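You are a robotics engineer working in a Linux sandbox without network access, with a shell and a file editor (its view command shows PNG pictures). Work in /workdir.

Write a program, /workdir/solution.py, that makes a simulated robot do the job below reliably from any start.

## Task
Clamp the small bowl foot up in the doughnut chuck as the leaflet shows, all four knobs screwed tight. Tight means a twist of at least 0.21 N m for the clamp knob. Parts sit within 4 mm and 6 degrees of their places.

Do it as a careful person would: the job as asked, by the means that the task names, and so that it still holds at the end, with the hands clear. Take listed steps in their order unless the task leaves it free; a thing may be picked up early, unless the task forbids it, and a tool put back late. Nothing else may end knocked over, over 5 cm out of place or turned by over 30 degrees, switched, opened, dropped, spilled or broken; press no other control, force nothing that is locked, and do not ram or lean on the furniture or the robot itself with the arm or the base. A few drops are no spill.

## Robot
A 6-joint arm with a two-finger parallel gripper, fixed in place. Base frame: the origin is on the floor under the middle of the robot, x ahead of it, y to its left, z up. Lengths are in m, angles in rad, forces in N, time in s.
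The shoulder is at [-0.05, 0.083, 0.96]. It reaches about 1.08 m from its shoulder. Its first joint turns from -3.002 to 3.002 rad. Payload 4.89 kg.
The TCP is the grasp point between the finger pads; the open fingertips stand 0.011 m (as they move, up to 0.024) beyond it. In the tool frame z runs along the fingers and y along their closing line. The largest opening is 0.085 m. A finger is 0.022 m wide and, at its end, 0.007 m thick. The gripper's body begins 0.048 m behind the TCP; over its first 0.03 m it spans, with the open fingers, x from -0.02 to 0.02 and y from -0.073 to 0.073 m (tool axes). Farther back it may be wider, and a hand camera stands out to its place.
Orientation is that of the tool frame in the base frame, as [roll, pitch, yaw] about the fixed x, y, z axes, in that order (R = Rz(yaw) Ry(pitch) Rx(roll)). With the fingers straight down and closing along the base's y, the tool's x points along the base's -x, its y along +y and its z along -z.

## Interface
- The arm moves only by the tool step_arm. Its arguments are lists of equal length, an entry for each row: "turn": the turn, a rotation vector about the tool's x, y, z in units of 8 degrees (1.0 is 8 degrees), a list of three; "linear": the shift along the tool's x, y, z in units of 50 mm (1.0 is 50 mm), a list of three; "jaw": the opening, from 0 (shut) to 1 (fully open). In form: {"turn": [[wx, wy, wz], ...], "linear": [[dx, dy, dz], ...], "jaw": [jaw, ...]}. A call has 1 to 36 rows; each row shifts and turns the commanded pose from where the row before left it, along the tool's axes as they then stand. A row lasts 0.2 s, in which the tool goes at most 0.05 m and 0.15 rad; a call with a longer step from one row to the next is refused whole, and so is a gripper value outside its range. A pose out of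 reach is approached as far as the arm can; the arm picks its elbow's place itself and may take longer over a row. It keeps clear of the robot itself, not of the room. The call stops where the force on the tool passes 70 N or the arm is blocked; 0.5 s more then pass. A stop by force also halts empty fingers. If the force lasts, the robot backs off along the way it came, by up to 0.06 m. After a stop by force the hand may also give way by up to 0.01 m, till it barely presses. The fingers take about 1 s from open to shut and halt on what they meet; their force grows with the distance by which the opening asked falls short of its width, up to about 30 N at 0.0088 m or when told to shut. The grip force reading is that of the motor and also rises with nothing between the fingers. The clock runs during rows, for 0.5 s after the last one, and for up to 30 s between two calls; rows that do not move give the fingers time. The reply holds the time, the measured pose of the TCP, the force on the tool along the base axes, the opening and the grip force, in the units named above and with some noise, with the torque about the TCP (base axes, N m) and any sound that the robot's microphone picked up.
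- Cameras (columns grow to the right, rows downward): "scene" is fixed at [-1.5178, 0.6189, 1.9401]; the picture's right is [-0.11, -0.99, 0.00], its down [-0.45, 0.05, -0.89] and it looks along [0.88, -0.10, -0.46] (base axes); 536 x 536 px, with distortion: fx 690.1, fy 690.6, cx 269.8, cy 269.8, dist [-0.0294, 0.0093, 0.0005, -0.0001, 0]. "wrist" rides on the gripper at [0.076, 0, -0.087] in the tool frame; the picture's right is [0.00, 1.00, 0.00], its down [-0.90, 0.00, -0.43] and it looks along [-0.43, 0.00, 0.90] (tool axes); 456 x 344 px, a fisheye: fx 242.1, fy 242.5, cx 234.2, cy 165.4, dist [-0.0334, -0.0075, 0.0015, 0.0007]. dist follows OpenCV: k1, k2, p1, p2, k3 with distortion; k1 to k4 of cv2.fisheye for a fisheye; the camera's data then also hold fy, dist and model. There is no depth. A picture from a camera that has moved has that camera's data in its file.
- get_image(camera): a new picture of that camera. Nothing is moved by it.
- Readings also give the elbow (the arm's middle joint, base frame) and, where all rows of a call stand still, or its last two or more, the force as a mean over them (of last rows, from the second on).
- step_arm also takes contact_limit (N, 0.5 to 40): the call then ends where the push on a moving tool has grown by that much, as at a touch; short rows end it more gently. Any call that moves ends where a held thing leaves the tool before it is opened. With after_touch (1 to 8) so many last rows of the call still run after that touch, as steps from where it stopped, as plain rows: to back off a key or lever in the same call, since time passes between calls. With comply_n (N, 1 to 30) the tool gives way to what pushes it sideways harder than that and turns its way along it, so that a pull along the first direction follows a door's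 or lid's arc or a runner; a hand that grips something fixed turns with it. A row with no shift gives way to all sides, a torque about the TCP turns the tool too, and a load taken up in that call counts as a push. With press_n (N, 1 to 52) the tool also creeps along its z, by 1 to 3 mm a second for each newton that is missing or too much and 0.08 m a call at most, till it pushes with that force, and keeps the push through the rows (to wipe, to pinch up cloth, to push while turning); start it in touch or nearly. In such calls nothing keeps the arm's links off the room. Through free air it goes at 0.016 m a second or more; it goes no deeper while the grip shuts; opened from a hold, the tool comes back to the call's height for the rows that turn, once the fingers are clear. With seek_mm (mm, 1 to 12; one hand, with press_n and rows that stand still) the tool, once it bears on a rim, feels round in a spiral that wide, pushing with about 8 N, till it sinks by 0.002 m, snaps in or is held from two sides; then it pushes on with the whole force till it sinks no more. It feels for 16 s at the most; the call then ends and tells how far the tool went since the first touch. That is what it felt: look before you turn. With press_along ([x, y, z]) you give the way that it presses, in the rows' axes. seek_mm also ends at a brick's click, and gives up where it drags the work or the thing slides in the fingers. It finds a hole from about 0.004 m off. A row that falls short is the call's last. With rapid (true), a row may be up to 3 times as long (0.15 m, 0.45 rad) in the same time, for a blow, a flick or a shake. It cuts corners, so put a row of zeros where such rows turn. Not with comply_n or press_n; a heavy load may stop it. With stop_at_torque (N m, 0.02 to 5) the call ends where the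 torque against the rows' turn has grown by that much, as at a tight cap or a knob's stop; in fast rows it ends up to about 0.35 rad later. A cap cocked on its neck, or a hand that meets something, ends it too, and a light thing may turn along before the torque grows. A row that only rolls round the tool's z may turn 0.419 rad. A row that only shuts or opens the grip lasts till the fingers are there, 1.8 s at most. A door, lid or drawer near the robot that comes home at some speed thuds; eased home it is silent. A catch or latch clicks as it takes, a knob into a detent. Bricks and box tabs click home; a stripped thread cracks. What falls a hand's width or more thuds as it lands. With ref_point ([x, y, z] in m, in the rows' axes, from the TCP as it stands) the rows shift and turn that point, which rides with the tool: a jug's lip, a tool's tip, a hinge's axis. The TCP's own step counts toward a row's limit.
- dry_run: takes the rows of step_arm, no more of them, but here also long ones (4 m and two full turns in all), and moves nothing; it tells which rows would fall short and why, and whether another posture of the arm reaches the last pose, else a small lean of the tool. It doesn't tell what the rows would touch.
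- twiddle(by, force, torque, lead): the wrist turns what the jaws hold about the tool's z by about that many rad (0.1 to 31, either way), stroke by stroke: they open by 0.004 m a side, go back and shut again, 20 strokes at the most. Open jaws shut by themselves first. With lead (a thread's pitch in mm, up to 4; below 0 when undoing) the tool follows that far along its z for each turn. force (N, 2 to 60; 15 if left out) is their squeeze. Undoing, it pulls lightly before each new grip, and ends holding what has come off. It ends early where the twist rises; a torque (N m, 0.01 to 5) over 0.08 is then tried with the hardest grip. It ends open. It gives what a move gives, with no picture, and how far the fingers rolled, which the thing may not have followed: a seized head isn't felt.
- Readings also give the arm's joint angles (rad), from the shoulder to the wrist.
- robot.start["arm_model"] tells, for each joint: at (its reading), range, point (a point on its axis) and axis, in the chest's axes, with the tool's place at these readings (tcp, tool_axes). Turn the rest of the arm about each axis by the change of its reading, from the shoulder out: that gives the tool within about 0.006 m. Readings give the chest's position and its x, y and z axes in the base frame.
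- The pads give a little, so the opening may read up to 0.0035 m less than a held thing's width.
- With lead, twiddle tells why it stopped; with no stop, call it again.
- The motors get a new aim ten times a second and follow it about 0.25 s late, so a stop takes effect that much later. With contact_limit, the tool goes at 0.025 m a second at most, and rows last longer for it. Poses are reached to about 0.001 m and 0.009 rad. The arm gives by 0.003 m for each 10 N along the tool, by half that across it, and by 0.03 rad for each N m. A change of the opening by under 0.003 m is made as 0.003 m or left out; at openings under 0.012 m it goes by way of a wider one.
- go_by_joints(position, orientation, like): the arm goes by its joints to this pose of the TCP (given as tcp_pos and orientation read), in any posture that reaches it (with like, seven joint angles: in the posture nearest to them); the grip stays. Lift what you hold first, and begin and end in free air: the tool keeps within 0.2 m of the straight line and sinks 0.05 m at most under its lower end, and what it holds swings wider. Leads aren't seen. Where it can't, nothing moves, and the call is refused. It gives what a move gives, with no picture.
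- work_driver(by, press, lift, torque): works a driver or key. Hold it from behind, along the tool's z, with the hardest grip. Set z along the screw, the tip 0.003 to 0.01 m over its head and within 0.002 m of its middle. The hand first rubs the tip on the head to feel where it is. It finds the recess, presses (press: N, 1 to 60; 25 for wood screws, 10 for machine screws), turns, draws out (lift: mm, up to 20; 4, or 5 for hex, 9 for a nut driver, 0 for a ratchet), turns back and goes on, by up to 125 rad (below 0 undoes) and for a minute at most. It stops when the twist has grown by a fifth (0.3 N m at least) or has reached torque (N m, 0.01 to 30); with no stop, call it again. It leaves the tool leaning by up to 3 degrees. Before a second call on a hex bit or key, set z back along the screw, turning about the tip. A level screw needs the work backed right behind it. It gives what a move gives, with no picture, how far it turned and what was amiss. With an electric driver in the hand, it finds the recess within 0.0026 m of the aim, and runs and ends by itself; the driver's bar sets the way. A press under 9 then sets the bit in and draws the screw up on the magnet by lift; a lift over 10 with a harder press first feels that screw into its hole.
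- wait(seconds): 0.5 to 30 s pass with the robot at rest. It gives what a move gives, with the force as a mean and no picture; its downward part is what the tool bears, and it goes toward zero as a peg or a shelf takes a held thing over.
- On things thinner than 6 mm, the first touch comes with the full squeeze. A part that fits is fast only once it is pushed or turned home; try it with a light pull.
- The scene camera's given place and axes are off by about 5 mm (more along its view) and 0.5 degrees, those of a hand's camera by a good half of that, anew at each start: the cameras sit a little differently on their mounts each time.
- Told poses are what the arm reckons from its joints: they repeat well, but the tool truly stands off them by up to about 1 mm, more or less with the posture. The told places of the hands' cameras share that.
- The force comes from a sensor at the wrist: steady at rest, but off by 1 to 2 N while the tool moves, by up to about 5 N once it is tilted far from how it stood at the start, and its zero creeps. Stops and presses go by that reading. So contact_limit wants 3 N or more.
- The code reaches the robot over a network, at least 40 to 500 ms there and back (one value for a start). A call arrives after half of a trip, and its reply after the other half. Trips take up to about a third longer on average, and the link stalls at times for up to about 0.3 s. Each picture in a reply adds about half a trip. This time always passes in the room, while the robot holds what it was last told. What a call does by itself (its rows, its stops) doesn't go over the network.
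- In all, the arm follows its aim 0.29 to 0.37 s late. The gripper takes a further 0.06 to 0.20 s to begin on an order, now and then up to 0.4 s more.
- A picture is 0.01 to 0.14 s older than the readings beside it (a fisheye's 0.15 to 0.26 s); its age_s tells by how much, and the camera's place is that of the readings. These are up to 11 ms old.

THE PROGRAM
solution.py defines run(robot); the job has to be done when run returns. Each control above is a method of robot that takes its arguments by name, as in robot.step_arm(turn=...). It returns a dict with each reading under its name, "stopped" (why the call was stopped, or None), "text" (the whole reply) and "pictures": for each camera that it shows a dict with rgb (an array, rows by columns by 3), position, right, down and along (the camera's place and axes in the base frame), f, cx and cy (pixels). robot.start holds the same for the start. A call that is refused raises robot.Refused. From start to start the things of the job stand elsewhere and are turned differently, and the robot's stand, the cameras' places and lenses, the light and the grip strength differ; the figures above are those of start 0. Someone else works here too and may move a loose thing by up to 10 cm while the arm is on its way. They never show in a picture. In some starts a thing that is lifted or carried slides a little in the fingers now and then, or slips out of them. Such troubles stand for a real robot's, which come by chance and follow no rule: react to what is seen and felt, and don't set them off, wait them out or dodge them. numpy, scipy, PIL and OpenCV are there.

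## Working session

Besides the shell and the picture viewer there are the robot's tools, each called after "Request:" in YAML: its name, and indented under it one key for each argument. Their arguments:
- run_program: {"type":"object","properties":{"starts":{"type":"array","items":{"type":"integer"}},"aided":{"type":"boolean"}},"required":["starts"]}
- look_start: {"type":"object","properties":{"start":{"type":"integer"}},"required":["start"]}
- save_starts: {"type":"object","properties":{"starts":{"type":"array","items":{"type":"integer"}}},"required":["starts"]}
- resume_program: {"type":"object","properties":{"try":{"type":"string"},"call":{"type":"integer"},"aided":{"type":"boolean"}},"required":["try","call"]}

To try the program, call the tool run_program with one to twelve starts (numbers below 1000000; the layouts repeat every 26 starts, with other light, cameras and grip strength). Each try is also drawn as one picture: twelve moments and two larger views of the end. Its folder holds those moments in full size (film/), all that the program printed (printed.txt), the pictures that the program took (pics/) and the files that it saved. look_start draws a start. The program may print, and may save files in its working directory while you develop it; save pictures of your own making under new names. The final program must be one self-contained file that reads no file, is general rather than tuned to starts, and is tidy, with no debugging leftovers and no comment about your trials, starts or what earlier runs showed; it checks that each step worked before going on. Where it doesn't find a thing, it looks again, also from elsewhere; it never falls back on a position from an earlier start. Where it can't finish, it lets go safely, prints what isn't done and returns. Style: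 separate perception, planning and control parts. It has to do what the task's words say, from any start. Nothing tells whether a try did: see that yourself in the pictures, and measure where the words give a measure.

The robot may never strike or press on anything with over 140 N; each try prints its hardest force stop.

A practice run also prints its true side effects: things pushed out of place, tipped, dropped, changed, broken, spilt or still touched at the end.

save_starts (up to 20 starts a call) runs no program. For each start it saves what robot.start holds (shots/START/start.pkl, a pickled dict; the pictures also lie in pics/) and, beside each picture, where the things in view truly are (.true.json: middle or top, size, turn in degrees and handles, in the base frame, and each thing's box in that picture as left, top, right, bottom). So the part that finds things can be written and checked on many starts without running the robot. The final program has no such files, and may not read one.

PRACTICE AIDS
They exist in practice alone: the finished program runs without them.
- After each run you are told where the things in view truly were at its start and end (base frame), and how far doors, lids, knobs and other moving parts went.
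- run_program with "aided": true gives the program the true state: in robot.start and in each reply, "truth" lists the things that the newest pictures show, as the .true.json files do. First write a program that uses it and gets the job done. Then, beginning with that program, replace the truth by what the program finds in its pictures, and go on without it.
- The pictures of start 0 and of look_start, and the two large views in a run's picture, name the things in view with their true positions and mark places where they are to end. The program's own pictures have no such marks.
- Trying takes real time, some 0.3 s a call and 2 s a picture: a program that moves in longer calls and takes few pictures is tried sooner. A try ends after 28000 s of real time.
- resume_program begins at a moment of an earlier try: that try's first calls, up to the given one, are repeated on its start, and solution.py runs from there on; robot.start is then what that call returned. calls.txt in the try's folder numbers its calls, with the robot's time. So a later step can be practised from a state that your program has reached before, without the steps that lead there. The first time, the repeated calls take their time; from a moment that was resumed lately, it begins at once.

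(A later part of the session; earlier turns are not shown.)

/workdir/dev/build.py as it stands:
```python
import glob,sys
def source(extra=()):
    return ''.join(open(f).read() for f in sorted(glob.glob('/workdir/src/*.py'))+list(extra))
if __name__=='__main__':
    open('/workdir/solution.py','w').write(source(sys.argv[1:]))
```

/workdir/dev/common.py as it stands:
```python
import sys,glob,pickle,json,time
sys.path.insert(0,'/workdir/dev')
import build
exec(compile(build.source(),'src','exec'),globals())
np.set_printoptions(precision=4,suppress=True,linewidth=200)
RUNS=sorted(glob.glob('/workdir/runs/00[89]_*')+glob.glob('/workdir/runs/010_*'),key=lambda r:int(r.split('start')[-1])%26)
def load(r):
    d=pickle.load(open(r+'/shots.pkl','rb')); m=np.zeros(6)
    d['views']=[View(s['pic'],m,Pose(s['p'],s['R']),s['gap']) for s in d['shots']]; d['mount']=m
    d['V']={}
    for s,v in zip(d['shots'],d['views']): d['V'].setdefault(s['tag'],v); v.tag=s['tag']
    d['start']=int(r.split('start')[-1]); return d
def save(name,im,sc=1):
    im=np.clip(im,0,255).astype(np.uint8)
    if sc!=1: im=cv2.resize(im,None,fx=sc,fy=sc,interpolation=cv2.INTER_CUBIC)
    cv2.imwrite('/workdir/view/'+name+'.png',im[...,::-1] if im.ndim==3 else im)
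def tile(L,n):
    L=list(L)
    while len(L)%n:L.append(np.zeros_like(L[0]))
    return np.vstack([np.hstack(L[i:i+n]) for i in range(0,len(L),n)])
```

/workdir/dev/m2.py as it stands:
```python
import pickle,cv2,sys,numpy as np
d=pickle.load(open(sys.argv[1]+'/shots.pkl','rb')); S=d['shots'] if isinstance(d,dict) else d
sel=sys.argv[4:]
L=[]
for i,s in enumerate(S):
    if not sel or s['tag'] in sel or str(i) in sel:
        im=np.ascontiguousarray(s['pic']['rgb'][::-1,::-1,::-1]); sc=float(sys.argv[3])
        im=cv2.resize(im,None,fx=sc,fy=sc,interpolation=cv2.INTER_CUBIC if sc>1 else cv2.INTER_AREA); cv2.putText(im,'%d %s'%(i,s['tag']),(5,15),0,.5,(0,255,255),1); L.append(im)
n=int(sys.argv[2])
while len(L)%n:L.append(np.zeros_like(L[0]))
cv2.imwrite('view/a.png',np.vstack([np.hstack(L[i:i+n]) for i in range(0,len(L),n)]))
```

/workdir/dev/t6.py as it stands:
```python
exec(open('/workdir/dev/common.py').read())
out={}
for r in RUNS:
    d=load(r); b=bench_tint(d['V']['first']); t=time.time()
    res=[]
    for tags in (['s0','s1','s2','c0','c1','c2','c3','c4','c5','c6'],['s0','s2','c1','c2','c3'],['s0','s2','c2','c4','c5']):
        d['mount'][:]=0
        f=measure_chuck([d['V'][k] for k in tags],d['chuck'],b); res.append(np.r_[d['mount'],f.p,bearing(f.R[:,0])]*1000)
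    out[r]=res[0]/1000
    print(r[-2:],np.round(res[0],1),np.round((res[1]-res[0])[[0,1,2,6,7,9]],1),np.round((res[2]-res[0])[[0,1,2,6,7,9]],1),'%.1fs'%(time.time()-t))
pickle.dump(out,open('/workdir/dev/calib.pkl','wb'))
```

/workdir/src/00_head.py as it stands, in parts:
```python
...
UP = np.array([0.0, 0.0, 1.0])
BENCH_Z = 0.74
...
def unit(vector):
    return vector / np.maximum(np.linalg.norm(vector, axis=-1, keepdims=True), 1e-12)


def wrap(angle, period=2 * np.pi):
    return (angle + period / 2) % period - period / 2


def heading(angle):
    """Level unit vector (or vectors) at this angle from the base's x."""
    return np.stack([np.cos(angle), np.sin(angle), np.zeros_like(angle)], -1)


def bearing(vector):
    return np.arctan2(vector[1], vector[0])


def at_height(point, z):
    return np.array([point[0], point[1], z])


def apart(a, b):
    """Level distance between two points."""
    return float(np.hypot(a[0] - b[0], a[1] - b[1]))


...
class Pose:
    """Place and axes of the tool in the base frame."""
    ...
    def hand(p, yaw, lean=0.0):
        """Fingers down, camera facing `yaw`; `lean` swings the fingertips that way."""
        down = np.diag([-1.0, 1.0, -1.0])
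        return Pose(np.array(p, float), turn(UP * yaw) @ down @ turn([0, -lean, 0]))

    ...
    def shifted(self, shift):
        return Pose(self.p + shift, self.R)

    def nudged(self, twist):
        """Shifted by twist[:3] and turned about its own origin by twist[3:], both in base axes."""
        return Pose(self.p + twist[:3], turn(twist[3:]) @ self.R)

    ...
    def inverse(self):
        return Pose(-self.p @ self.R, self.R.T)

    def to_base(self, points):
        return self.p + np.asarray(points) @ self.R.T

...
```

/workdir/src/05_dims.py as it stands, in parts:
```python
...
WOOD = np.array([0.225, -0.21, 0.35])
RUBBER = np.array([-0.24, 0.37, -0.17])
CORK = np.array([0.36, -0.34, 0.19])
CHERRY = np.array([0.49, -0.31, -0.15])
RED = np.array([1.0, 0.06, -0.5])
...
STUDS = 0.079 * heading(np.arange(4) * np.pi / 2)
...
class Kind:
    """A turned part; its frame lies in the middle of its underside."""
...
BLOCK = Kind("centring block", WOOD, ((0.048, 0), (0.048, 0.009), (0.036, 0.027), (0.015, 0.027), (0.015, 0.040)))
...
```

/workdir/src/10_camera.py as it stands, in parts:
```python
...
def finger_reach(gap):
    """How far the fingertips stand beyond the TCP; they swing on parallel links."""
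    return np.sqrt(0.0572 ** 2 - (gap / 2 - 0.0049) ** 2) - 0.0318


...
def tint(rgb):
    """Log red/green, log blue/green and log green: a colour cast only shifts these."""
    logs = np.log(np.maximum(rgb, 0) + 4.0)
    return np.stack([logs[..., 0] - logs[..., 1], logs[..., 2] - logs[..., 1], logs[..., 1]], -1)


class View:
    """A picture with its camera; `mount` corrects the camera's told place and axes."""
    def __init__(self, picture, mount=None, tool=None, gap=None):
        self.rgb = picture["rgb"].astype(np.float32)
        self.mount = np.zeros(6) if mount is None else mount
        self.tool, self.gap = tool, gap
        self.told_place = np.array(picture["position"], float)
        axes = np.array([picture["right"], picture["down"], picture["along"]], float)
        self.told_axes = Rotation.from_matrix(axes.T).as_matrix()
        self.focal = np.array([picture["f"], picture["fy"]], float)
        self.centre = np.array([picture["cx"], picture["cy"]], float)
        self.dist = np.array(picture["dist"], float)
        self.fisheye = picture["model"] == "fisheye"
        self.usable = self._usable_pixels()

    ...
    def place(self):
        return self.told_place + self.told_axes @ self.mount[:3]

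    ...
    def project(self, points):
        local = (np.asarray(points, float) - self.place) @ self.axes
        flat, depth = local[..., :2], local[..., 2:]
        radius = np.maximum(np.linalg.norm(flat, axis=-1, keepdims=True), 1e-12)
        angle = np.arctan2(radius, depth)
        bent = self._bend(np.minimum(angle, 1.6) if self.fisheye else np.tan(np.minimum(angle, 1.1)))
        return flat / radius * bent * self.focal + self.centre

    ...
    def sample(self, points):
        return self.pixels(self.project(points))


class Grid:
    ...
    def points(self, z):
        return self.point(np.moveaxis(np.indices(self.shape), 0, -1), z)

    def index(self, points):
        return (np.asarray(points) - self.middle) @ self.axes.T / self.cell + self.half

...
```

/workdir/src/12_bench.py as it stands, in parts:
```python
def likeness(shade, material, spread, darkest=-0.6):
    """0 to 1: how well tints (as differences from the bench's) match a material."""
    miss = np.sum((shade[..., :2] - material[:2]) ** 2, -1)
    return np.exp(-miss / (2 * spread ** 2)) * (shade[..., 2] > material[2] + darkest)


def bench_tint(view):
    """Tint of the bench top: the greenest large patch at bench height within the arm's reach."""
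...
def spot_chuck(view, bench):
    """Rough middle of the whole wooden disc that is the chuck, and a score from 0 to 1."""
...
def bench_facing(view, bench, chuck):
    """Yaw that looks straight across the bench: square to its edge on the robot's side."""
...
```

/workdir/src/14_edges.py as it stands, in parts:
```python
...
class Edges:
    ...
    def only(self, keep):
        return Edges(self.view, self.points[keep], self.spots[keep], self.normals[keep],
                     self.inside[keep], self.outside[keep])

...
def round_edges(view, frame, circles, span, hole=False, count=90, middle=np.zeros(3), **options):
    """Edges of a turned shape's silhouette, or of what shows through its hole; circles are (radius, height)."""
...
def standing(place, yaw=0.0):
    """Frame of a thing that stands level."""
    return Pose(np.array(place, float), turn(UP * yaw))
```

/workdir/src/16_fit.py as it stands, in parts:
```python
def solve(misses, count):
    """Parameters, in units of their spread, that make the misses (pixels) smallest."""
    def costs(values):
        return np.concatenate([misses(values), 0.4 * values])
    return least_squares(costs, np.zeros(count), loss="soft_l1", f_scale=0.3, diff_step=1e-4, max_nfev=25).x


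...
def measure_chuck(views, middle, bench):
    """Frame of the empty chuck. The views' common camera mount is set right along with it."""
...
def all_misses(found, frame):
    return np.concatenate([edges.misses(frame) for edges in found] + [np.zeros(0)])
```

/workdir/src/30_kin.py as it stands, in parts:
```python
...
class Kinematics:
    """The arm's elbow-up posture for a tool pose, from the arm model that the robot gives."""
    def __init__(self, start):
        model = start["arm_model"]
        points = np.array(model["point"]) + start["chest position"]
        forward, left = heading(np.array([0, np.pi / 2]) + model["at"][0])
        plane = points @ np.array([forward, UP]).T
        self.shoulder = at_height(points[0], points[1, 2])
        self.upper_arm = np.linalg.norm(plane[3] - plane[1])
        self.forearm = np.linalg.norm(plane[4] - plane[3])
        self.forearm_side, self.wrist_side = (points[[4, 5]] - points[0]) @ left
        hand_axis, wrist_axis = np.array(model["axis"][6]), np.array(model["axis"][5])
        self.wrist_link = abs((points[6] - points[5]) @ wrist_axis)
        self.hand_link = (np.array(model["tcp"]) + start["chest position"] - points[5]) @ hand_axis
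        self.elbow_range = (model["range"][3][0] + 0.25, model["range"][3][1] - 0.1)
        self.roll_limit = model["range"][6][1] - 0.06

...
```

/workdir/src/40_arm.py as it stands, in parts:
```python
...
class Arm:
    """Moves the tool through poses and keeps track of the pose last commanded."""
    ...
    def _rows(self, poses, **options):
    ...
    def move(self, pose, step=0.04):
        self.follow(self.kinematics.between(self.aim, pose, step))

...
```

```bash
cd /workdir; sed -i 's/self.centre = np.array(\[picture\["cx"\], picture\["cy"\]\], float)/self.centre = np.array([picture["cx"], picture["cy"]], float) - 0.5/' src/10_camera.py; python3 dev/t6.py | awk '{print}' | cut -c1-75 | head -8
cat >> dev/common.py <<'E'
def loadc(r):
    d=load(r); c=pickle.load(open('/workdir/dev/calib.pkl','rb'))[r]; d['mount'][:]=c[:6]; d['frame']=standing(c[6:9],c[9]); d['bench']=bench_tint(d['V']['first']); return d
def truth_of(d,n): return [np.array(t['centre']) for t in d['truth'] if n in t['name'].split() and ('stop' in t['name'] or n!='sleeve') and ('clamp' in t['name'] or n not in('knob','ring'))]
def crop(v,P,h=40,sc=5):
    c=v.project(P); M=np.array([[-sc,0,sc*(c[0]+h)],[0,-sc,sc*(c[1]+h)]],float)
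    return cv2.warpAffine(v.rgb,M,(int(2*h*sc),int(2*h*sc)),flags=cv2.INTER_CUBIC)
E
cat > dev/t7.py <<'E'
exec(open('/workdir/dev/common.py').read())
# carve: for every (r,z) how often does the circle's point fall on bare bench
R,Z=np.meshgrid(np.arange(0,.065,.0005),np.arange(-.005,.07,.0005)); ims=[]
for n in('block','bowl','knob'):
    best=np.zeros(R.shape); acc={}
    for r in RUNS[::2]:
        d=loadc(r)
        for c in truth_of(d,n):
          for v in d['views']:
            dist=np.linalg.norm(v.place-c)
            if dist>.42: continue
            el=int(np.degrees(np.arctan2(apart(v.place,c),v.place[2]-.77))//10)
            for a in (0,np.pi/3,-np.pi/3):
                o=heading(bearing(c-v.place)+a)
                P=at_height(c,.74)+R[...,None]*o+Z[...,None]*UP
                col,s=v.sample(P); sh=tint(col)-d['bench']
                warm=np.clip(sh[...,0]/{'block':.225,'bowl':.49,'knob':1.}[n],0,1)
                if not s.all() or warm[-1,-1]>.15: continue
                k=(el,abs(a)>0); acc.setdefault(k,[]).append(warm)
    m=np.min([np.median(w,0) for w in acc.values() if len(w)>3],0); print(n,{k:len(w) for k,w in acc.items()})
    print([(round(z*1000),round(R[0,(m[i]>.5).argmin()]*1000,1)) for i,z in enumerate(Z[:,0]) if i%6==4])
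    ims.append(m[::-1]*255)
save('a',np.hstack(ims),3)
E
python3 dev/t7.py
```

```text
26 [ -2.8   1.2  -2.3   3.3  -3.1  -1.2 691.3 410.3 795.9   1.4] [-0.1 -0. 
27 [  0.5   0.1  -2.8   1.6  -5.9  -0.  654.2 446.5 795.7   0.4] [ 0.3  0.3
28 [  0.1  -0.8   2.8  -1.5  -2.6  -0.1 549.4 412.1 796.   -0.4] [ 0.1  0.1
29 [ -1.5   0.5  -2.5   2.2   4.7  -0.6 549.5 411.4 796.   -1. ] [0.4 0.3 0
30 [  0.5   0.5  -0.8   7.5  -1.    3.7 725.7 446.9 796.1  -0.2] [-0.1 -0.3
31 [ -1.8  -1.9  -3.5   1.   -0.4   5.1 693.  341.6 796.    0.6] [0.4 0.3 0
32 [  1.1  -2.9  -2.4  -4.2  -3.3   4.8 621.7 341.2 795.9  -1.9] [ 0.6 -0.1
33 [ -1.8  -1.5   4.4  -2.9   2.8   2.8 549.2 410.1 796.1  -0.2] [ 0.2  0.2
block {(2, True): 22, (3, False): 38, (3, True): 57, (4, True): 7, (1, True): 25, (2, False): 9, (5, True): 4, (1, False): 5, (4, False): 1, (5, False): 1}
[(-3, np.float64(54.0)), (0, np.float64(53.5)), (3, np.float64(53.0)), (6, np.float64(52.0)), (9, np.float64(51.0)), (12, np.float64(49.5)), (15, np.float64(47.0)), (18, np.float64(45.0)), (21, np.float64(42.5)), (24, np.float64(39.5)), (27, np.float64(37.0)), (30, np.float64(34.5)), (33, np.float64(31.0)), (36, np.float64(27.5)), (39, np.float64(24.0)), (42, np.float64(20.0)), (45, np.float64(14.5)), (48, np.float64(9.5)), (51, np.float64(3.5)), (54, np.float64(0.0)), (57, np.float64(0.0)), (60, np.float64(0.0)), (63, np.float64(0.0)), (66, np.float64(0.0)), (69, np.float64(0.0))]
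bowl {(1, True): 46, (1, False): 22, (2, False): 32, (2, True): 59, (3, False): 24, (3, True): 51, (4, False): 11, (4, True): 19, (5, False): 1, (5, True): 3, (0, False): 2, (0, True): 3}
[(-3, np.float64(61.5)), (0, np.float64(61.0)), (3, np.float64(60.0)), (6, np.float64(59.0)), (9, np.float64(58.0)), (12, np.float64(57.0)), (15, np.float64(56.5)), (18, np.float64(55.5)), (21, np.float64(54.5)), (24, np.float64(53.5)), (27, np.float64(52.5)), (30, np.float64(51.0)), (33, np.float64(50.0)), (36, np.float64(48.5)), (39, np.float64(46.5)), (42, np.float64(44.5)), (45, np.float64(42.5)), (48, np.float64(39.0)), (51, np.float64(35.5)), (54, np.float64(31.5)), (57, np.float64(28.5)), (60, np.float64(25.0)), (63, np.float64(21.5)), (66, np.float64(18.0)), (69, np.float64(14.0))]
knob {(3, False): 87, (0, True): 26, (2, False): 60, (2, True): 112, (3, True): 167, (1, True): 126, (1, False): 66, (0, False): 14, (4, False): 16, (5, True): 10, (4, True): 41, (5, False): 2}
[(-3, np.float64(16.5)), (0, np.float64(17.5)), (3, np.float64(17.0)), (6, np.float64(16.5)), (9, np.float64(16.5)), (12, np.float64(16.0)), (15, np.float64(16.0)), (18, np.float64(14.5)), (21, np.float64(12.0)), (24, np.float64(9.5)), (27, np.float64(6.0)), (30, np.float64(0.0)), (33, np.float64(0.0)), (36, np.float64(0.0)), (39, np.float64(0.0)), (42, np.float64(0.0)), (45, np.float64(0.0)), (48, np.float64(0.0)), (51, np.float64(0.0)), (54, np.float64(0.0)), (57, np.float64(0.0)), (60, np.float64(0.0)), (63, np.float64(0.0)), (66, np.float64(0.0)), (69, np.float64(0.0))]
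```

View /workdir/view/a.png

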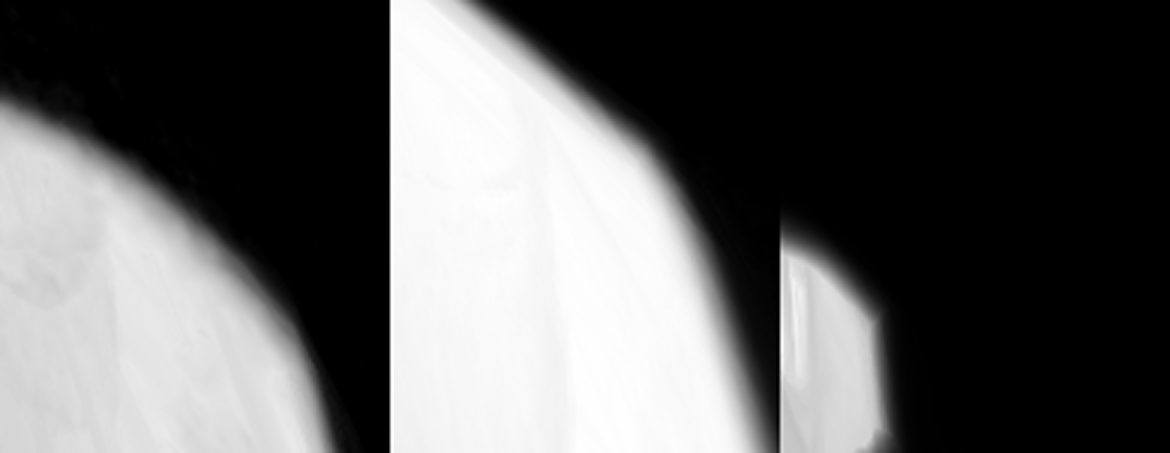

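```bash
cd /workdir; python3 - <<'E'
exec(open('/workdir/dev/common.py').read())
S=pickle.load(open('runs/005_start7/shots.pkl','rb'))
T=pickle.load(open('runs/009_start33/shots.pkl','rb'))['truth']
print(type(S),len(S),S[0].keys())
L=[]
for n in('block','bowl','knob'):
  cand=[]
  for t in T:
    if n not in t['name']: continue
    c=np.array(t['centre'])
    for i,s in enumerate(S):
        v=View(s['pic']); el=np.degrees(np.arctan2(v.place[2]-c[2],apart(v.place,c))); px=v.project(c)
        if 30<px[0]<426 and 30<px[1]<314: cand.append((el+np.linalg.norm(v.place-c)*100,el,i,c,v))
  cand.sort(key=lambda x:x[0])
  for _,el,i,c,v in cand[:3]:
    print(n,i,el,np.linalg.norm(v.place-c))
    side=unit(np.cross(UP,v.place-c)); g=np.mgrid[-.065:.065:.00025,.075:-.015:-.00025]
    P=at_height(c,.74)+g[0].T[...,None]*side+g[1].T[...,None]*UP
    im=v.sample(P)[0]*1.4; im[20::40,::4]=255; im[::4,20::40]=255; L.append(im)
save('a',tile(L,3))
E
```

```text
<class 'list'> 21 dict_keys(['tag', 'pic', 'tcp', 'R', 'truth', 'd'])
block 11 18.602126452095824 0.3768090232465247
block 13 24.887652693724768 0.32054912260057744
block 17 9.883726397525118 0.47189241358597833
bowl 11 29.991191938514756 0.22045870361589265
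bowl 13 39.4275111929268 0.19666148580746562
bowl 7 55.99791923131851 0.22966952344619
knob 17 19.195139422454165 0.279816815077293
knob 17 17.98847069378368 0.2979027525888272
knob 17 34.98455782347178 0.1604588732354805
```

View /workdir/view/a.png

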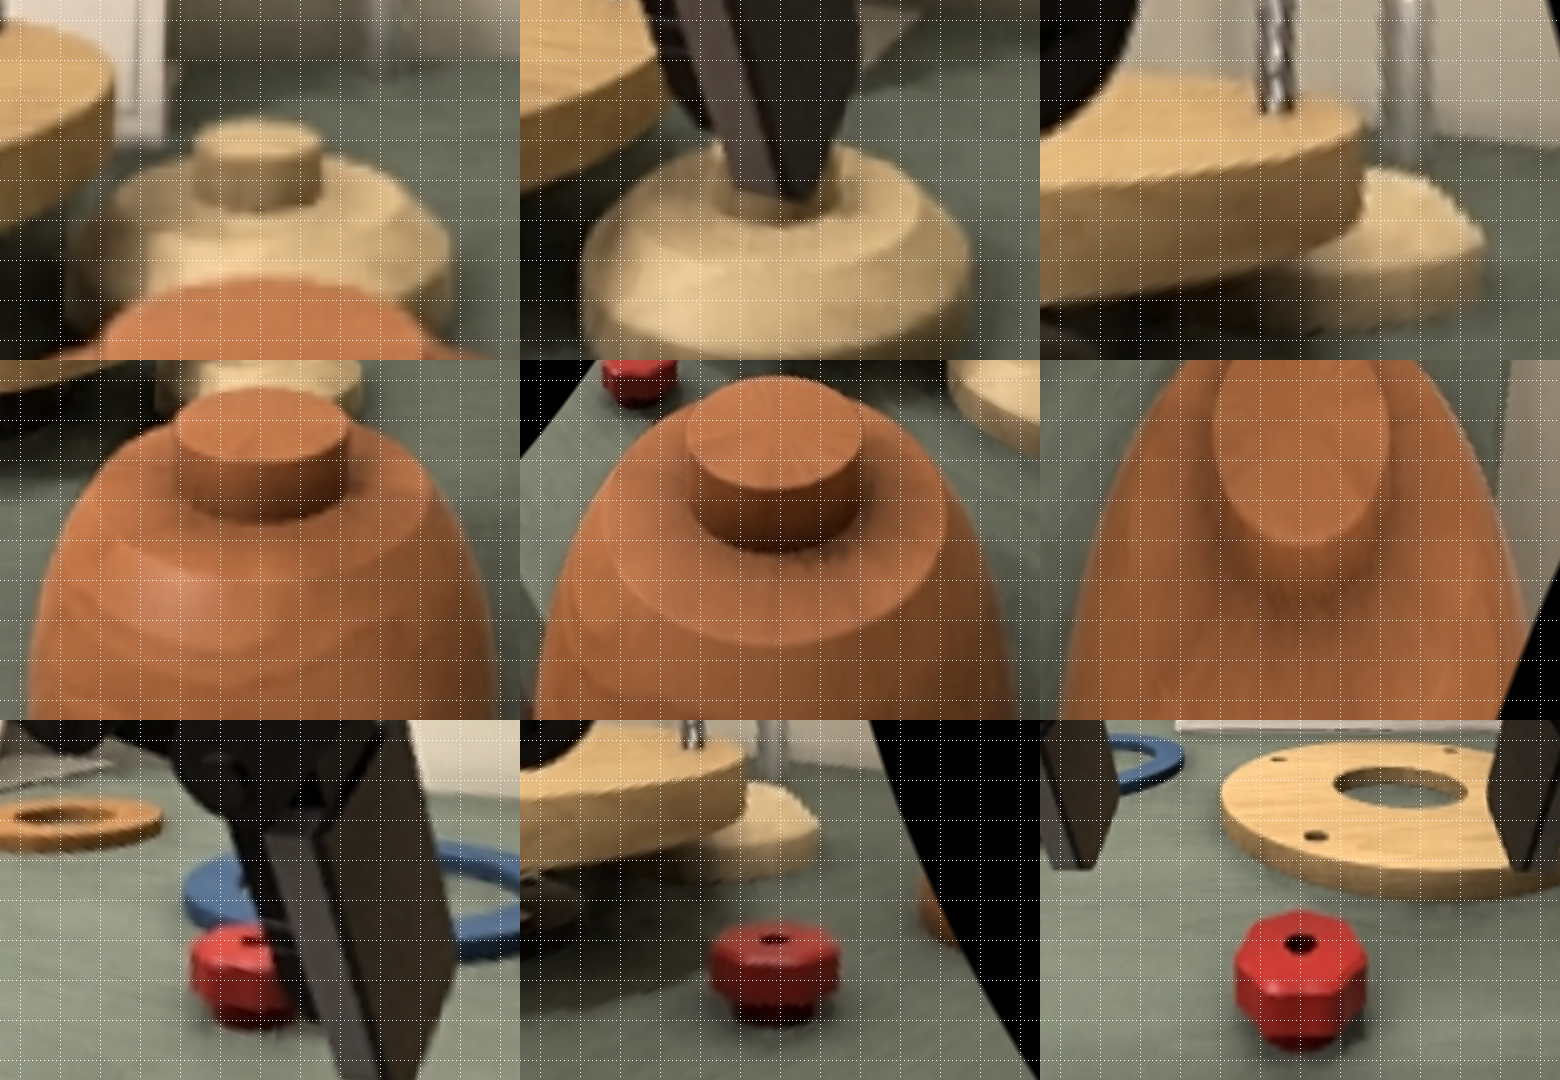

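```bash
cd /workdir; cat > dev/t8.py <<'E'
exec(open('/workdir/dev/common.py').read())
from scipy.sparse import lil_matrix
def prof(n,P,mat,hole=False,maxd=.4,top=False,free_z=()):
    P=np.array(P,float); items=[]
    for r in RUNS[::2]:
        d=loadc(r)
        for c in truth_of(d,n)[:2]:
            V=[v for v in d['views'] if np.linalg.norm(v.place-c)<maxd]
            if len(V)>1: items.append([d,V,at_height(c,.74)])
    for span in (4,2,2):
        E=[]
        for i,(d,V,c) in enumerate(items):
            for v in V:
                e=round_edges(v,standing(c),P,span,hole,count=48,weights=OPPONENT if mat is not None else np.ones((1,3))/3)
                if mat is None: e=e.only(e.inside[:,2]>e.outside[:,2]+.15)
                elif hole and P[0,0]<.01: e=e.only((likeness(e.inside-d['bench'],mat,.2)>.4)&(e.inside[:,2]>e.outside[:,2]+.1))
                else: e=e.only((likeness(e.inside-d['bench'],mat,.2 if n=='knob' else .1)>.4)&(np.linalg.norm((e.outside-d['bench'])[:,:2],axis=1)<.12))
                if len(e.points): E.append((i,e,np.abs(e.points[:,2:]-P[:,1]).argmin(1)))
        k=len(P)
        def res(x):
            r=[]
            for i,e,j in E:
                Q=e.points+unit(e.points*[1,1,0])*x[:k][j,None]+UP*x[k:2*k][j,None]+items[i][2]+np.r_[x[2*k+2*i:2*k+2*i+2],0]
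                r.append(np.sum((e.view.project(Q)-e.spots)*e.normals,-1))
            return np.concatenate(r+[x[:k]*100,x[k:2*k]*np.array([100 if j in free_z else 1e6 for j in range(k)]),x[2*k:]*100])
        s=least_squares(res,np.zeros(2*k+2*len(items)),loss='soft_l1',f_scale=.3,x_scale=1e-3,max_nfev=12); x=s.x
        P[:,0]+=x[:k]; P[:,1]+=x[k:2*k]
        for i,it in enumerate(items): it[2]=it[2]+np.r_[x[2*k+2*i:2*k+2*i+2],0]
    print(n,'hole' if hole else '',np.round(P*1000,2).tolist(),np.bincount(np.concatenate([j for _,_,j in E]),minlength=k),'med %.2f'%np.median(abs(s.fun)),flush=True)
prof('block',[(.048,0),(.048,.012),(.036,.028)],WOOD,free_z=(1,2))
prof('bowl',[(.056,0),(.055,.012),(.052,.024),(.048,.035),(.042,.046)],CHERRY)
prof('pad',[(.068,0),(.068,.008)],RUBBER); prof('pad',[(.049,0),(.049,.008)],RUBBER,True)
prof('collar',[(.044,0),(.044,.008)],CORK); prof('collar',[(.023,0),(.023,.008)],CORK,True)
prof('ring',[(.092,0),(.092,.012)],WOOD); prof('ring',[(.034,0),(.034,.012)],WOOD,True)
prof('knob',[(.0152,.006),(.0152,.018)],RED,maxd=.3,free_z=(0,)); prof('knob',[(.004,.018)],RED,True,maxd=.3)
prof('sleeve',[(.0095,.062)],None,maxd=.3,free_z=(0,)); prof('sleeve',[(.0045,.062)],None,True,maxd=.3,free_z=(0,))
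E
time python3 dev/t8.py
```

```text
block  [[46.66, 0.0], [48.02, 14.14], [39.78, 23.51]] [ 626 2455  229] med 0.13
bowl  [[55.28, 0.0], [55.41, 12.0], [52.99, 24.0], [48.69, 35.0], [41.45, 46.0]] [1021  715  673  921  732] med 0.15
pad  [[66.54, 0.0], [67.87, 8.0]] [ 572 1495] med 0.15
pad hole [[50.88, 0.0], [48.99, 8.0]] [ 961 1259] med 0.22
collar  [[41.97, 0.0], [44.01, 8.0]] [ 399 2689] med 0.14
collar hole [[24.72, 0.0], [23.07, 8.0]] [ 993 2044] med 0.19
ring  [[89.96, -0.0], [92.02, 12.0]] [ 433 3615] med 0.13
ring hole [[35.81, 0.0], [34.09, 12.0]] [1044 2771] med 0.18
knob  [[14.96, 9.31], [15.43, 18.0]] [ 912 1898] med 0.30
knob hole [[3.5, 18.0]] [3417] med 0.17
sleeve  [[9.38, 62.4]] [2462] med 0.18
sleeve hole [[4.49, 61.9]] [2478] med 0.19
real	2m41.850s
user	2m58.492s
sys	0m1.883s
```

```bash
cd /workdir; python3 - <<'E'
s=open('src/05_dims.py').read()
i=s.index('BLOCK = ')
s=s[:i]+'''BLOCK = Kind("centring block", WOOD, ((0.048, 0), (0.048, 0.014), (0.036, 0.028), (0.016, 0.028), (0.016, 0.040)))
PAD = Kind("rim pad", RUBBER, ((0.068, 0), (0.068, 0.008)), bore=0.049)
BOWL = Kind("bowl", CHERRY, ((0.0554, 0), (0.0554, 0.012), (0.053, 0.024), (0.0487, 0.035), (0.0415, 0.046),
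                             (0.0215, 0.046), (0.0215, 0.060)))
COLLAR = Kind("cork collar", CORK, ((0.044, 0), (0.044, 0.008)), bore=0.023)
SLEEVE = Kind("stop sleeve", None, ((0.0094, 0), (0.0094, 0.062)), bore=0.0045)
RING = Kind("clamp ring", WOOD, ((0.092, 0), (0.092, 0.012)), bore=0.034)
KNOB = Kind("clamp knob", RED, ((0.011, 0), (0.011, 0.006), (0.0153, 0.007), (0.0153, 0.018)), bore=0.0035)
RING_HOLE = 0.005
'''
open('src/05_dims.py','w').write(s)
E
cat > src/17_parts.py <<'E'


BRIGHTNESS = np.full((1, 3), 1 / 3)


def part_edges(view, kind, frame, bench, span):
    """Edges that a view shows of a part standing about at `frame`, with the colours that they must have."""
    def coloured(edges):
        step = np.linalg.norm((edges.inside - edges.outside)[:, :2], axis=1)
        match = likeness(edges.inside - bench, kind.material, 0.2 if kind is KNOB else 0.11, darkest=-0.9)
        return edges.only((match > 0.3) & (step > 0.1) & ((edges.points[:, 2] > 0) | (kind is BOWL)))

    def lit(edges):
        return edges.only(edges.inside[:, 2] > edges.outside[:, 2] + 0.12)

    def top_rim(radius, **options):
        return lit(round_edges(view, frame, [(radius, kind.height)], min(span, 4), weights=BRIGHTNESS, **options))

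    if kind is SLEEVE:
        return [top_rim(kind.radius, count=40), top_rim(kind.bore, hole=True, count=24)]
    found = [coloured(round_edges(view, frame, kind.profile, span, count=42 if kind is KNOB else 90))]
    if kind is KNOB:
        found.append(top_rim(kind.bore, hole=True, count=24))
    elif kind.bore:
        found.append(coloured(round_edges(view, frame, [(kind.bore, 0), (kind.bore, kind.height)], span, hole=True)))
    return found


def fit_part(views, kind, frame, bench, twists, spans=(6, 3, 2)):
    """Moves `frame` by a mix of `twists` (each one spread) till the part's outline lies on the edges seen."""
    first = frame
    for span in spans:
        found = [edges for view in views for edges in part_edges(view, kind, frame, bench, span)]
        frame = first.nudged(solve(lambda values: all_misses(found, first.nudged(values @ twists)), len(twists)) @ twists)
    return frame, all_misses(found, frame)


LEVEL = np.diag([0.01, 0.01, 0, 0, 0, 0])[:2]
E
cat >> src/40_arm.py <<'E'

    def set_gap(self, gap):
        self.jaw = min(max(gap, 0.0) / self.OPEN, 1.0)
        self._rows([self.aim] * 3)

    def feel(self, shift, limit=4.0, **options):
        """Straight along `shift` till the tool touches something; True if it did."""
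        start, count = self.aim, int(np.ceil(np.linalg.norm(shift) / 0.004))
        self._rows([start.shifted(shift * (row + 1) / count) for row in range(count)], contact_limit=limit, **options)
        if self.stopped:
            way = unit(shift)
            self.aim = start.shifted(way * (way @ (self.pose.p - start.p)))
        return bool(self.stopped)
E
cat > dev/x1.py <<'E'
import pickle
np.set_printoptions(precision=4,suppress=True,linewidth=200)
class X:
    def __init__(s,robot):
        s.robot=robot; s.K=Kinematics(START if 'START' in globals() else robot.start); s.a=Arm(robot,s.K); s.shots=[]; s.truth={}
    def look(s,tag):
        a=s.a; d=s.robot.get_image(camera='wrist'); p=d['pictures']['wrist']
        s.shots.append(dict(tag=tag,pic=p,p=a.pose.p,R=a.pose.R,gap=a.gap,truth=d.get('truth'))); s.last=d.get('truth')
        s.dump()
        return View(p,a.mount,a.pose,a.gap)
    def dump(s): pickle.dump(dict(shots=s.shots,mount=s.a.mount,chuck=getattr(s,'chuck',None) and (s.chuck.p,s.chuck.R),bench=getattr(s,'b',None)),open('shots.pkl','wb'))
    def calib(s):
        a=s.a; robot=s.robot; c=[]
        for v in (View(robot.start['pictures']['scene']),View(robot.start['pictures']['wrist'],a.mount,a.pose,a.gap)):
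            b=bench_tint(v)
            if b is not None: c.append(spot_chuck(v,b))
        p,sc=max(c,key=lambda x:x[1]); yaw=bearing(p)
        a.move(Pose.hand(at_height(p-0.12*heading(yaw),1.1),yaw)); v=s.look('first'); s.b=b=bench_tint(v); p,sc=spot_chuck(v,b); s.yaw=yaw=bench_facing(v,b,p)
        D,L=heading(yaw),heading(yaw+np.pi/2); V=[]
        for P,dy,z in ((p-.2*L,0,1.0),(p+.02*heading(yaw-1.2),-1.2,.96),(p+.03*D,0,.94),(p+.02*heading(yaw+1.2),1.2,.96),(p+.2*L,0,1.0)):
            a.move(Pose.hand(at_height(P,z),yaw+dy)); V.append(s.look('cal'))
        s.chuck=measure_chuck(V,p,b); print('chuck',s.chuck.p,bearing(s.chuck.R[:,0]),a.mount,yaw,b)
    def say(s,t): print(t,s.a.pose.p,'gap %.4f'%s.a.gap,'F',s.a.force,'M',s.a.moment,s.a.stopped)
    def tru(s,n):
        for t in s.last or []:
            if n in t['name']: print('   truth',t['name'],t['centre'],'tilt',t['tilt'],'yaw',t['yaw'],t['foot_top_z'])
    def goto(s,p,yaw,z=0.96):
        a=s.a
        if a.aim.p[2]<z: a.move(Pose(at_height(a.aim.p,z),a.aim.R))
        a.move(Pose.hand(at_height(p,max(z,p[2])),yaw)); a.move(Pose.hand(p,yaw))
    def locate(s,kind,p,yaw):
        s.a.set_gap(.085); s.goto(at_height(p,.92),yaw); v=s.look('loc '+kind.name)
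        f,m=fit_part([v],kind,standing(at_height(p,BENCH_Z)),s.b,LEVEL); print(kind.name,'at',f.p,'told',p,len(m),'%.2f'%np.median(abs(m))); return f
    def take(s,kind,f,off,yaw,width,tipz,extra=.014):
        a=s.a; a.set_gap(width+extra)
        p=at_height(f.p+off,f.p[2]+tipz+finger_reach(width))
        s.goto(p+UP*.03,yaw,.92); a.move(Pose.hand(p,yaw),.01); a.set_gap(0); s.say('grip'); s.look('grip '+kind.name)
        held=a.pose.inverse()@f
        a.move(a.aim.shifted(UP*.03),.01); a.move(Pose(at_height(a.aim.p,.96),a.aim.R)); s.say('lifted'); v=s.look('held '+kind.name); s.tru(kind.name)
        R=a.pose.R; tw=np.array([np.r_[R[:,0]*.002,0,0,0],np.r_[R[:,1]*.002,0,0,0],np.r_[R[:,2]*.001,0,0,0]])
        g,m=fit_part([v],kind,a.pose@held,s.b,tw); h2=a.pose.inverse()@g
        print('   in hand',held.p,h2.p,len(m),'%.2f'%np.median(abs(m)),g.p)
        return h2
    def over(s,held,p,yaw):
        q=Pose.hand(np.zeros(3),yaw); s.goto(p-q.R@held.p,yaw,.98)
def run(robot):
    x=X(robot); x.calib(); a=x.a; C=x.chuck.p
    T=lambda n:[np.array(t['centre']) for t in robot.start['truth'] if t['name'].endswith(n)]
    syaw=bearing(x.chuck.R[:,0])+np.pi/4; syaw=x.yaw+wrap(syaw-x.yaw,np.pi/2)
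    f=x.locate(BLOCK,T('block')[0],x.yaw); h=x.take(BLOCK,f,0,x.yaw,.032,.030)
    x.over(h,C+UP*.022,syaw); x.look('over'); x.tru('block'); print(a.feel(-UP*.028)); x.say('down'); a.set_gap(.05); a.move(a.aim.shifted(UP*.1)); x.look('after'); x.tru('block')
    f=x.locate(PAD,T('pad')[0],x.yaw); L=heading(x.yaw+np.pi/2); h=x.take(PAD,f,-L*.058,x.yaw,.020,.003)
    x.over(h,C+UP*.03,syaw); x.look('over'); x.tru('pad'); print(a.feel(-UP*.03)); x.say('down'); a.move(a.aim.shifted(UP*.004)); a.set_gap(.026); a.move(a.aim.shifted(UP*.1)); x.look('after'); x.tru('pad'); x.tru('block')
    f=x.locate(BOWL,T('bowl')[0],x.yaw); h=x.take(BOWL,f,0,x.yaw,.043,.048)
    x.over(h,C+UP*.045,syaw); x.look('over'); x.tru('bowl'); print(a.feel(-UP*.042)); x.say('down'); a.set_gap(.06); a.move(a.aim.shifted(UP*.08)); x.look('after'); x.tru('bowl')
    f=x.locate(COLLAR,T('collar')[0],x.yaw); h=x.take(COLLAR,f,-L*.032,x.yaw,.023,.003)
    x.over(h,C+UP*.075,syaw); x.look('over'); x.tru('collar'); print(a.feel(-UP*.02)); x.say('down'); a.move(a.aim.shifted(UP*.001)); a.set_gap(.03); a.move(a.aim.shifted(UP*.08)); x.look('after'); x.tru('collar')
E
python3 dev/build.py dev/x1.py
```

```text
(no output)
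```

Request:
run_program:
  starts: [22]
  aided: true

```text
start 22: the program crashed; ended at 112 s after 69 calls; force stops 0; side effects: none; picture: runs/011_start22/film.png
truly, at the start (base frame, m): centring block middle [0.717, 0.245, 0.76], turned -42.0 degrees; rim pad middle [0.303, 0.739, 0.744], turned -101.0 degrees; small tenoned bowl middle [0.536, 0.219, 0.77], turned 68.0 degrees; cork collar middle [0.155, 0.612, 0.744], turned -43.0 degrees; clamp ring middle [0.451, 0.56, 0.746], turned -45.0 degrees; stop sleeve middle [0.707, 0.096, 0.771], turned -37.0 degrees; stop sleeve middle [0.878, 0.327, 0.771], turned -124.0 degrees; stop sleeve middle [0.802, 0.301, 0.771], turned 51.0 degrees; stop sleeve middle [0.673, 0.149, 0.771], turned 78.0 degrees; clamp knob middle [0.455, 0.352, 0.749], turned 0.0 degrees; clamp knob middle [0.415, 0.399, 0.749], turned 17.0 degrees; clamp knob middle [0.353, 0.473, 0.749], turned 133.0 degrees; clamp knob middle [0.239, 0.539, 0.749], turned -60.0 degrees
truly, at the end (base frame, m): centring block middle [0.585, 0.377, 0.816], turned -42.0 degrees; rim pad middle [0.585, 0.376, 0.8], turned -102.0 degrees; small tenoned bowl middle [0.55, 0.205, 0.77], turned 69.0 degrees; cork collar middle [0.155, 0.612, 0.744], turned -43.0 degrees; clamp ring middle [0.451, 0.56, 0.746], turned -45.0 degrees; stop sleeve middle [0.707, 0.096, 0.771], turned -37.0 degrees; stop sleeve middle [0.878, 0.327, 0.771], turned -124.0 degrees; stop sleeve middle [0.802, 0.301, 0.771], turned 51.0 degrees; stop sleeve middle [0.673, 0.149, 0.771], turned 78.0 degrees; clamp knob middle [0.455, 0.352, 0.749], turned 0.0 degrees; clamp knob middle [0.415, 0.399, 0.749], turned 17.0 degrees; clamp knob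 middle [0.353, 0.473, 0.749], turned 133.0 degrees; clamp knob middle [0.239, 0.539, 0.749], turned -60.0 degrees; doughnut chuck leaflet middle [0.685, 0.569, 0.887], turned -45.0 degrees

   truth centring block [0.585, 0.376, 0.838] tilt 0 yaw -42.0 [0.818, 0.858]
True
down [0.5856 0.3769 0.8501] gap 0.0320 F [-0.3 -1.6  1.4] M [0.18 0.   0.04] stopped in row 7: the force on the tool changed by as much as was asked; the commanded pose now lies on the row's line, as far along as the tool got
   truth centring block [0.585, 0.377, 0.816] tilt 0 yaw -42.0 [0.796, 0.836]
rim pad at [0.3032 0.7391 0.74  ] told [0.303 0.739 0.744] 102 0.13
grip [0.3441 0.6988 0.7681] gap 0.0191 F [ 0.5 -0.3  0.4] M [0.02 0.04 0.02] None
lifted [0.3441 0.6981 0.9592] gap 0.0191 F [ 0.  -0.1 -1. ] M [-0.01 -0.04  0.  ] None
   truth rim pad [0.303, 0.74, 0.935] tilt 0 yaw -102.0 [0.931, 0.939]
   in hand [0.0004 0.0574 0.0281] [-0.001   0.0578  0.0265] 55 0.12 [0.3039 0.7396 0.9326]
   truth rim pad [0.585, 0.376, 0.829] tilt 0 yaw -102.0 [0.825, 0.833]
True
down [0.6262 0.3343 0.8383] gap 0.0191 F [ 0.5 -1.4  0. ] M [ 0.03 -0.04  0.02] stopped in row 6: the force on the tool changed by as much as was asked; the commanded pose now lies on the row's line, as far along as the tool got
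   truth rim pad [0.585, 0.376, 0.8] tilt 0 yaw -102.0 [0.796, 0.804]
   truth centring block [0.585, 0.377, 0.816] tilt 0 yaw -42.0 [0.796, 0.836]
bowl at [0.5364 0.2192 0.74  ] told [0.536 0.219 0.77 ] 90 0.15
grip [0.5366 0.2192 0.8116] gap 0.0439 F [ 0.6 -1.   0.4] M [0.18 0.08 0.  ] None
Traceback (most recent call last):
  File "solution.py", line 669, in run
    f=x.locate(BOWL,T('bowl')[0],x.yaw); h=x.take(BOWL,f,0,x.yaw,.043,.048)
                                           ~~~~~~^^^^^^^^^^^^^^^^^^^^^^^^^^
  File "solution.py", line 654, in take
    a.move(a.aim.shifted(UP*.03),.01); a.move(Pose(at_height(a.aim.p,.96),a.aim.R)); s.say('lifted'); v=s.look('held '+kind.name); s.tru(kind.name)
                                       ~~~~~~^^^^^^^^^^^^^^^^^^^^^^^^^^^^^^^^^^^^^^
  File "solution.py", line 598, in move
    self.follow(self.kinematics.between(self.aim, pose, step))
    ~~~~~~~~~~~^^^^^^^^^^^^^^^^^^^^^^^^^^^^^^^^^^^^^^^^^^^^^^^
  File "solution.py", line 594, in follow
    raise Trouble(f"the arm was stopped: {self.stopped}")
<run_path>.Trouble: the arm was stopped: stopped in row 4: the held thing left the tool; the commanded pose is now the measured one
```

```bash
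cd /workdir; head -12 runs/011_start22/printed.txt; tail -8 runs/011_start22/calls.txt | cut -c1-250; python3 dev/m2.py runs/011_start22 4 0.9 6 7 8 9 10 11 12 13 14 15 16 17
```

```text
chuck [0.5855 0.3763 0.796 ] 0.0002956493786703031 [ 0.0014  0.0005  0.0007  0.0008  0.002  -0.0007] 0.7882066201990015 [-0.0147 -0.1334  4.8516]
centring block at [0.7168 0.2449 0.74  ] told [0.717 0.245 0.76 ] 65 0.10
grip [0.7169 0.2451 0.7941] gap 0.0320 F [ 0.1 -0.5  0.8] M [-0.01 -0.03 -0.01] None
lifted [0.7168 0.2453 0.9596] gap 0.0320 F [-0.7 -0.4 -1.7] M [ 0.06 -0.11  0.  ] None
   truth centring block [0.717, 0.245, 0.925] tilt 0 yaw -42.0 [0.905, 0.945]
   in hand [ 0.0002 -0.      0.0541] [ 0.    -0.     0.054] 30 0.18 [0.7168 0.2453 0.9056]
   truth centring block [0.585, 0.376, 0.838] tilt 0 yaw -42.0 [0.818, 0.858]
True
down [0.5856 0.3769 0.8501] gap 0.0320 F [-0.3 -1.6  1.4] M [0.18 0.   0.04] stopped in row 7: the force on the tool changed by as much as was asked; the commanded pose now lies on the row's line, as far along as the tool got
   truth centring block [0.585, 0.377, 0.816] tilt 0 yaw -42.0 [0.796, 0.836]
rim pad at [0.3032 0.7391 0.74  ] told [0.303 0.739 0.744] 102 0.13
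grip [0.3441 0.6988 0.7681] gap 0.0191 F [ 0.5 -0.3  0.4] M [0.02 0.04 0.02] None
62 100.8 s step_arm
63 102.2 s step_arm
64 103.8 s step_arm
65 105.9 s step_arm
66 107.7 s step_arm
67 107.9 s get_image
68 110.1 s step_arm
69 111.5 s step_arm
```

View /workdir/view/a.png

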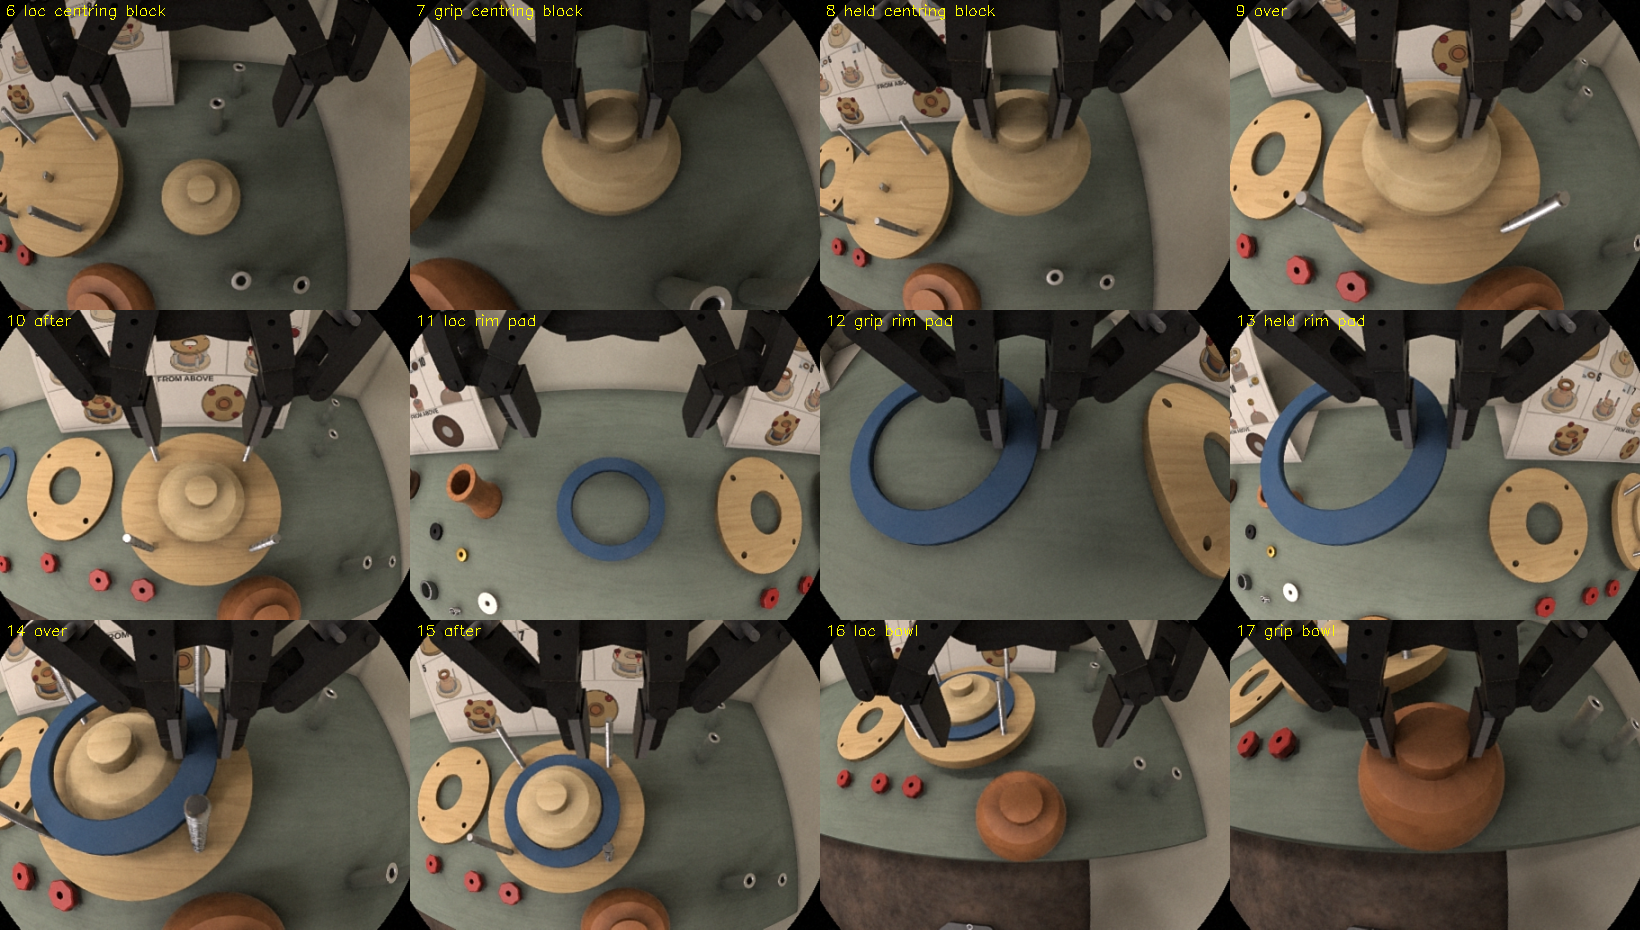

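```bash
cd /workdir; python3 - <<'E'
import pickle,numpy as np
s=open('dev/x1.py').read(); s=s[:s.index('def run(robot)')]
st=pickle.load(open('shots/22/start.pkl','rb'))
d=pickle.load(open('runs/011_start22/shots.pkl','rb'))
s+='START=%r\n'%{k:st[k] for k in('arm_model','chest position')}
s+='''def resume(robot):
    x=X(robot); x.a.mount[:]=%r; x.chuck=Pose(np.array(%r),np.array(%r)); x.b=np.array(%r); x.yaw=np.pi/4
    return x
'''%(d['mount'].tolist(),d['chuck'][0].tolist(),d['chuck'][1].tolist(),d['bench'].tolist())
open('dev/x0.py','w').write(s)
E
cat > dev/x2.py <<'E'
def run(robot):
    x=resume(robot); a=x.a; C=x.chuck.p; syaw=np.pi/4; L=heading(x.yaw+np.pi/2); P=lambda *p:np.array([*p,.74])
    f=x.locate(BOWL,P(.55,.205),x.yaw); h=x.take(BOWL,f,0,x.yaw,.044,.048)
    x.over(h,C+UP*.045,syaw); x.look('over'); x.tru('bowl'); print(a.feel(-UP*.042)); x.say('down'); a.set_gap(.06); a.move(a.aim.shifted(UP*.08)); x.look('after'); x.tru('bowl')
    f=x.locate(COLLAR,P(.155,.612),x.yaw); h=x.take(COLLAR,f,-L*.032,x.yaw,.023,.003)
    x.over(h,C+UP*.075,syaw); x.look('over'); x.tru('collar'); print(a.feel(-UP*.02)); x.say('down'); a.move(a.aim.shifted(UP*.001)); a.set_gap(.03); a.move(a.aim.shifted(UP*.08)); x.look('after'); x.tru('collar')
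    for k,p in enumerate([P(.673,.149),P(.802,.301),P(.707,.096),P(.878,.327)]):
        f=x.locate(SLEEVE,p,x.yaw); h=x.take(SLEEVE,f,0,x.yaw-.0,.019,.040)
        S=x.chuck.to_base(STUDS[k]); yaw=[0,np.pi/2,0,np.pi/2][k]
        x.over(h,S+UP*.09+heading(0.)*.001*k,yaw); x.look('over'); x.tru('stop sleeve'); print(a.feel(-UP*.096)); x.say('down')
        if a.pose.to_base(h.p)[2]>.83:
            a._rows([a.aim]*2,press_n=8,seek_mm=4); print(a.text); x.say('seek'); a.aim=Pose(a.pose.p,a.aim.R); x.look('sought')
            print(a.feel(-UP*(a.pose.to_base(h.p)[2]-.79))); x.say('down')
        a.set_gap(.03); a.move(a.aim.shifted(UP*.08)); x.look('after'); x.tru('stop sleeve')
E
python3 dev/build.py dev/x0.py dev/x2.py
```

```text
(no output)
```

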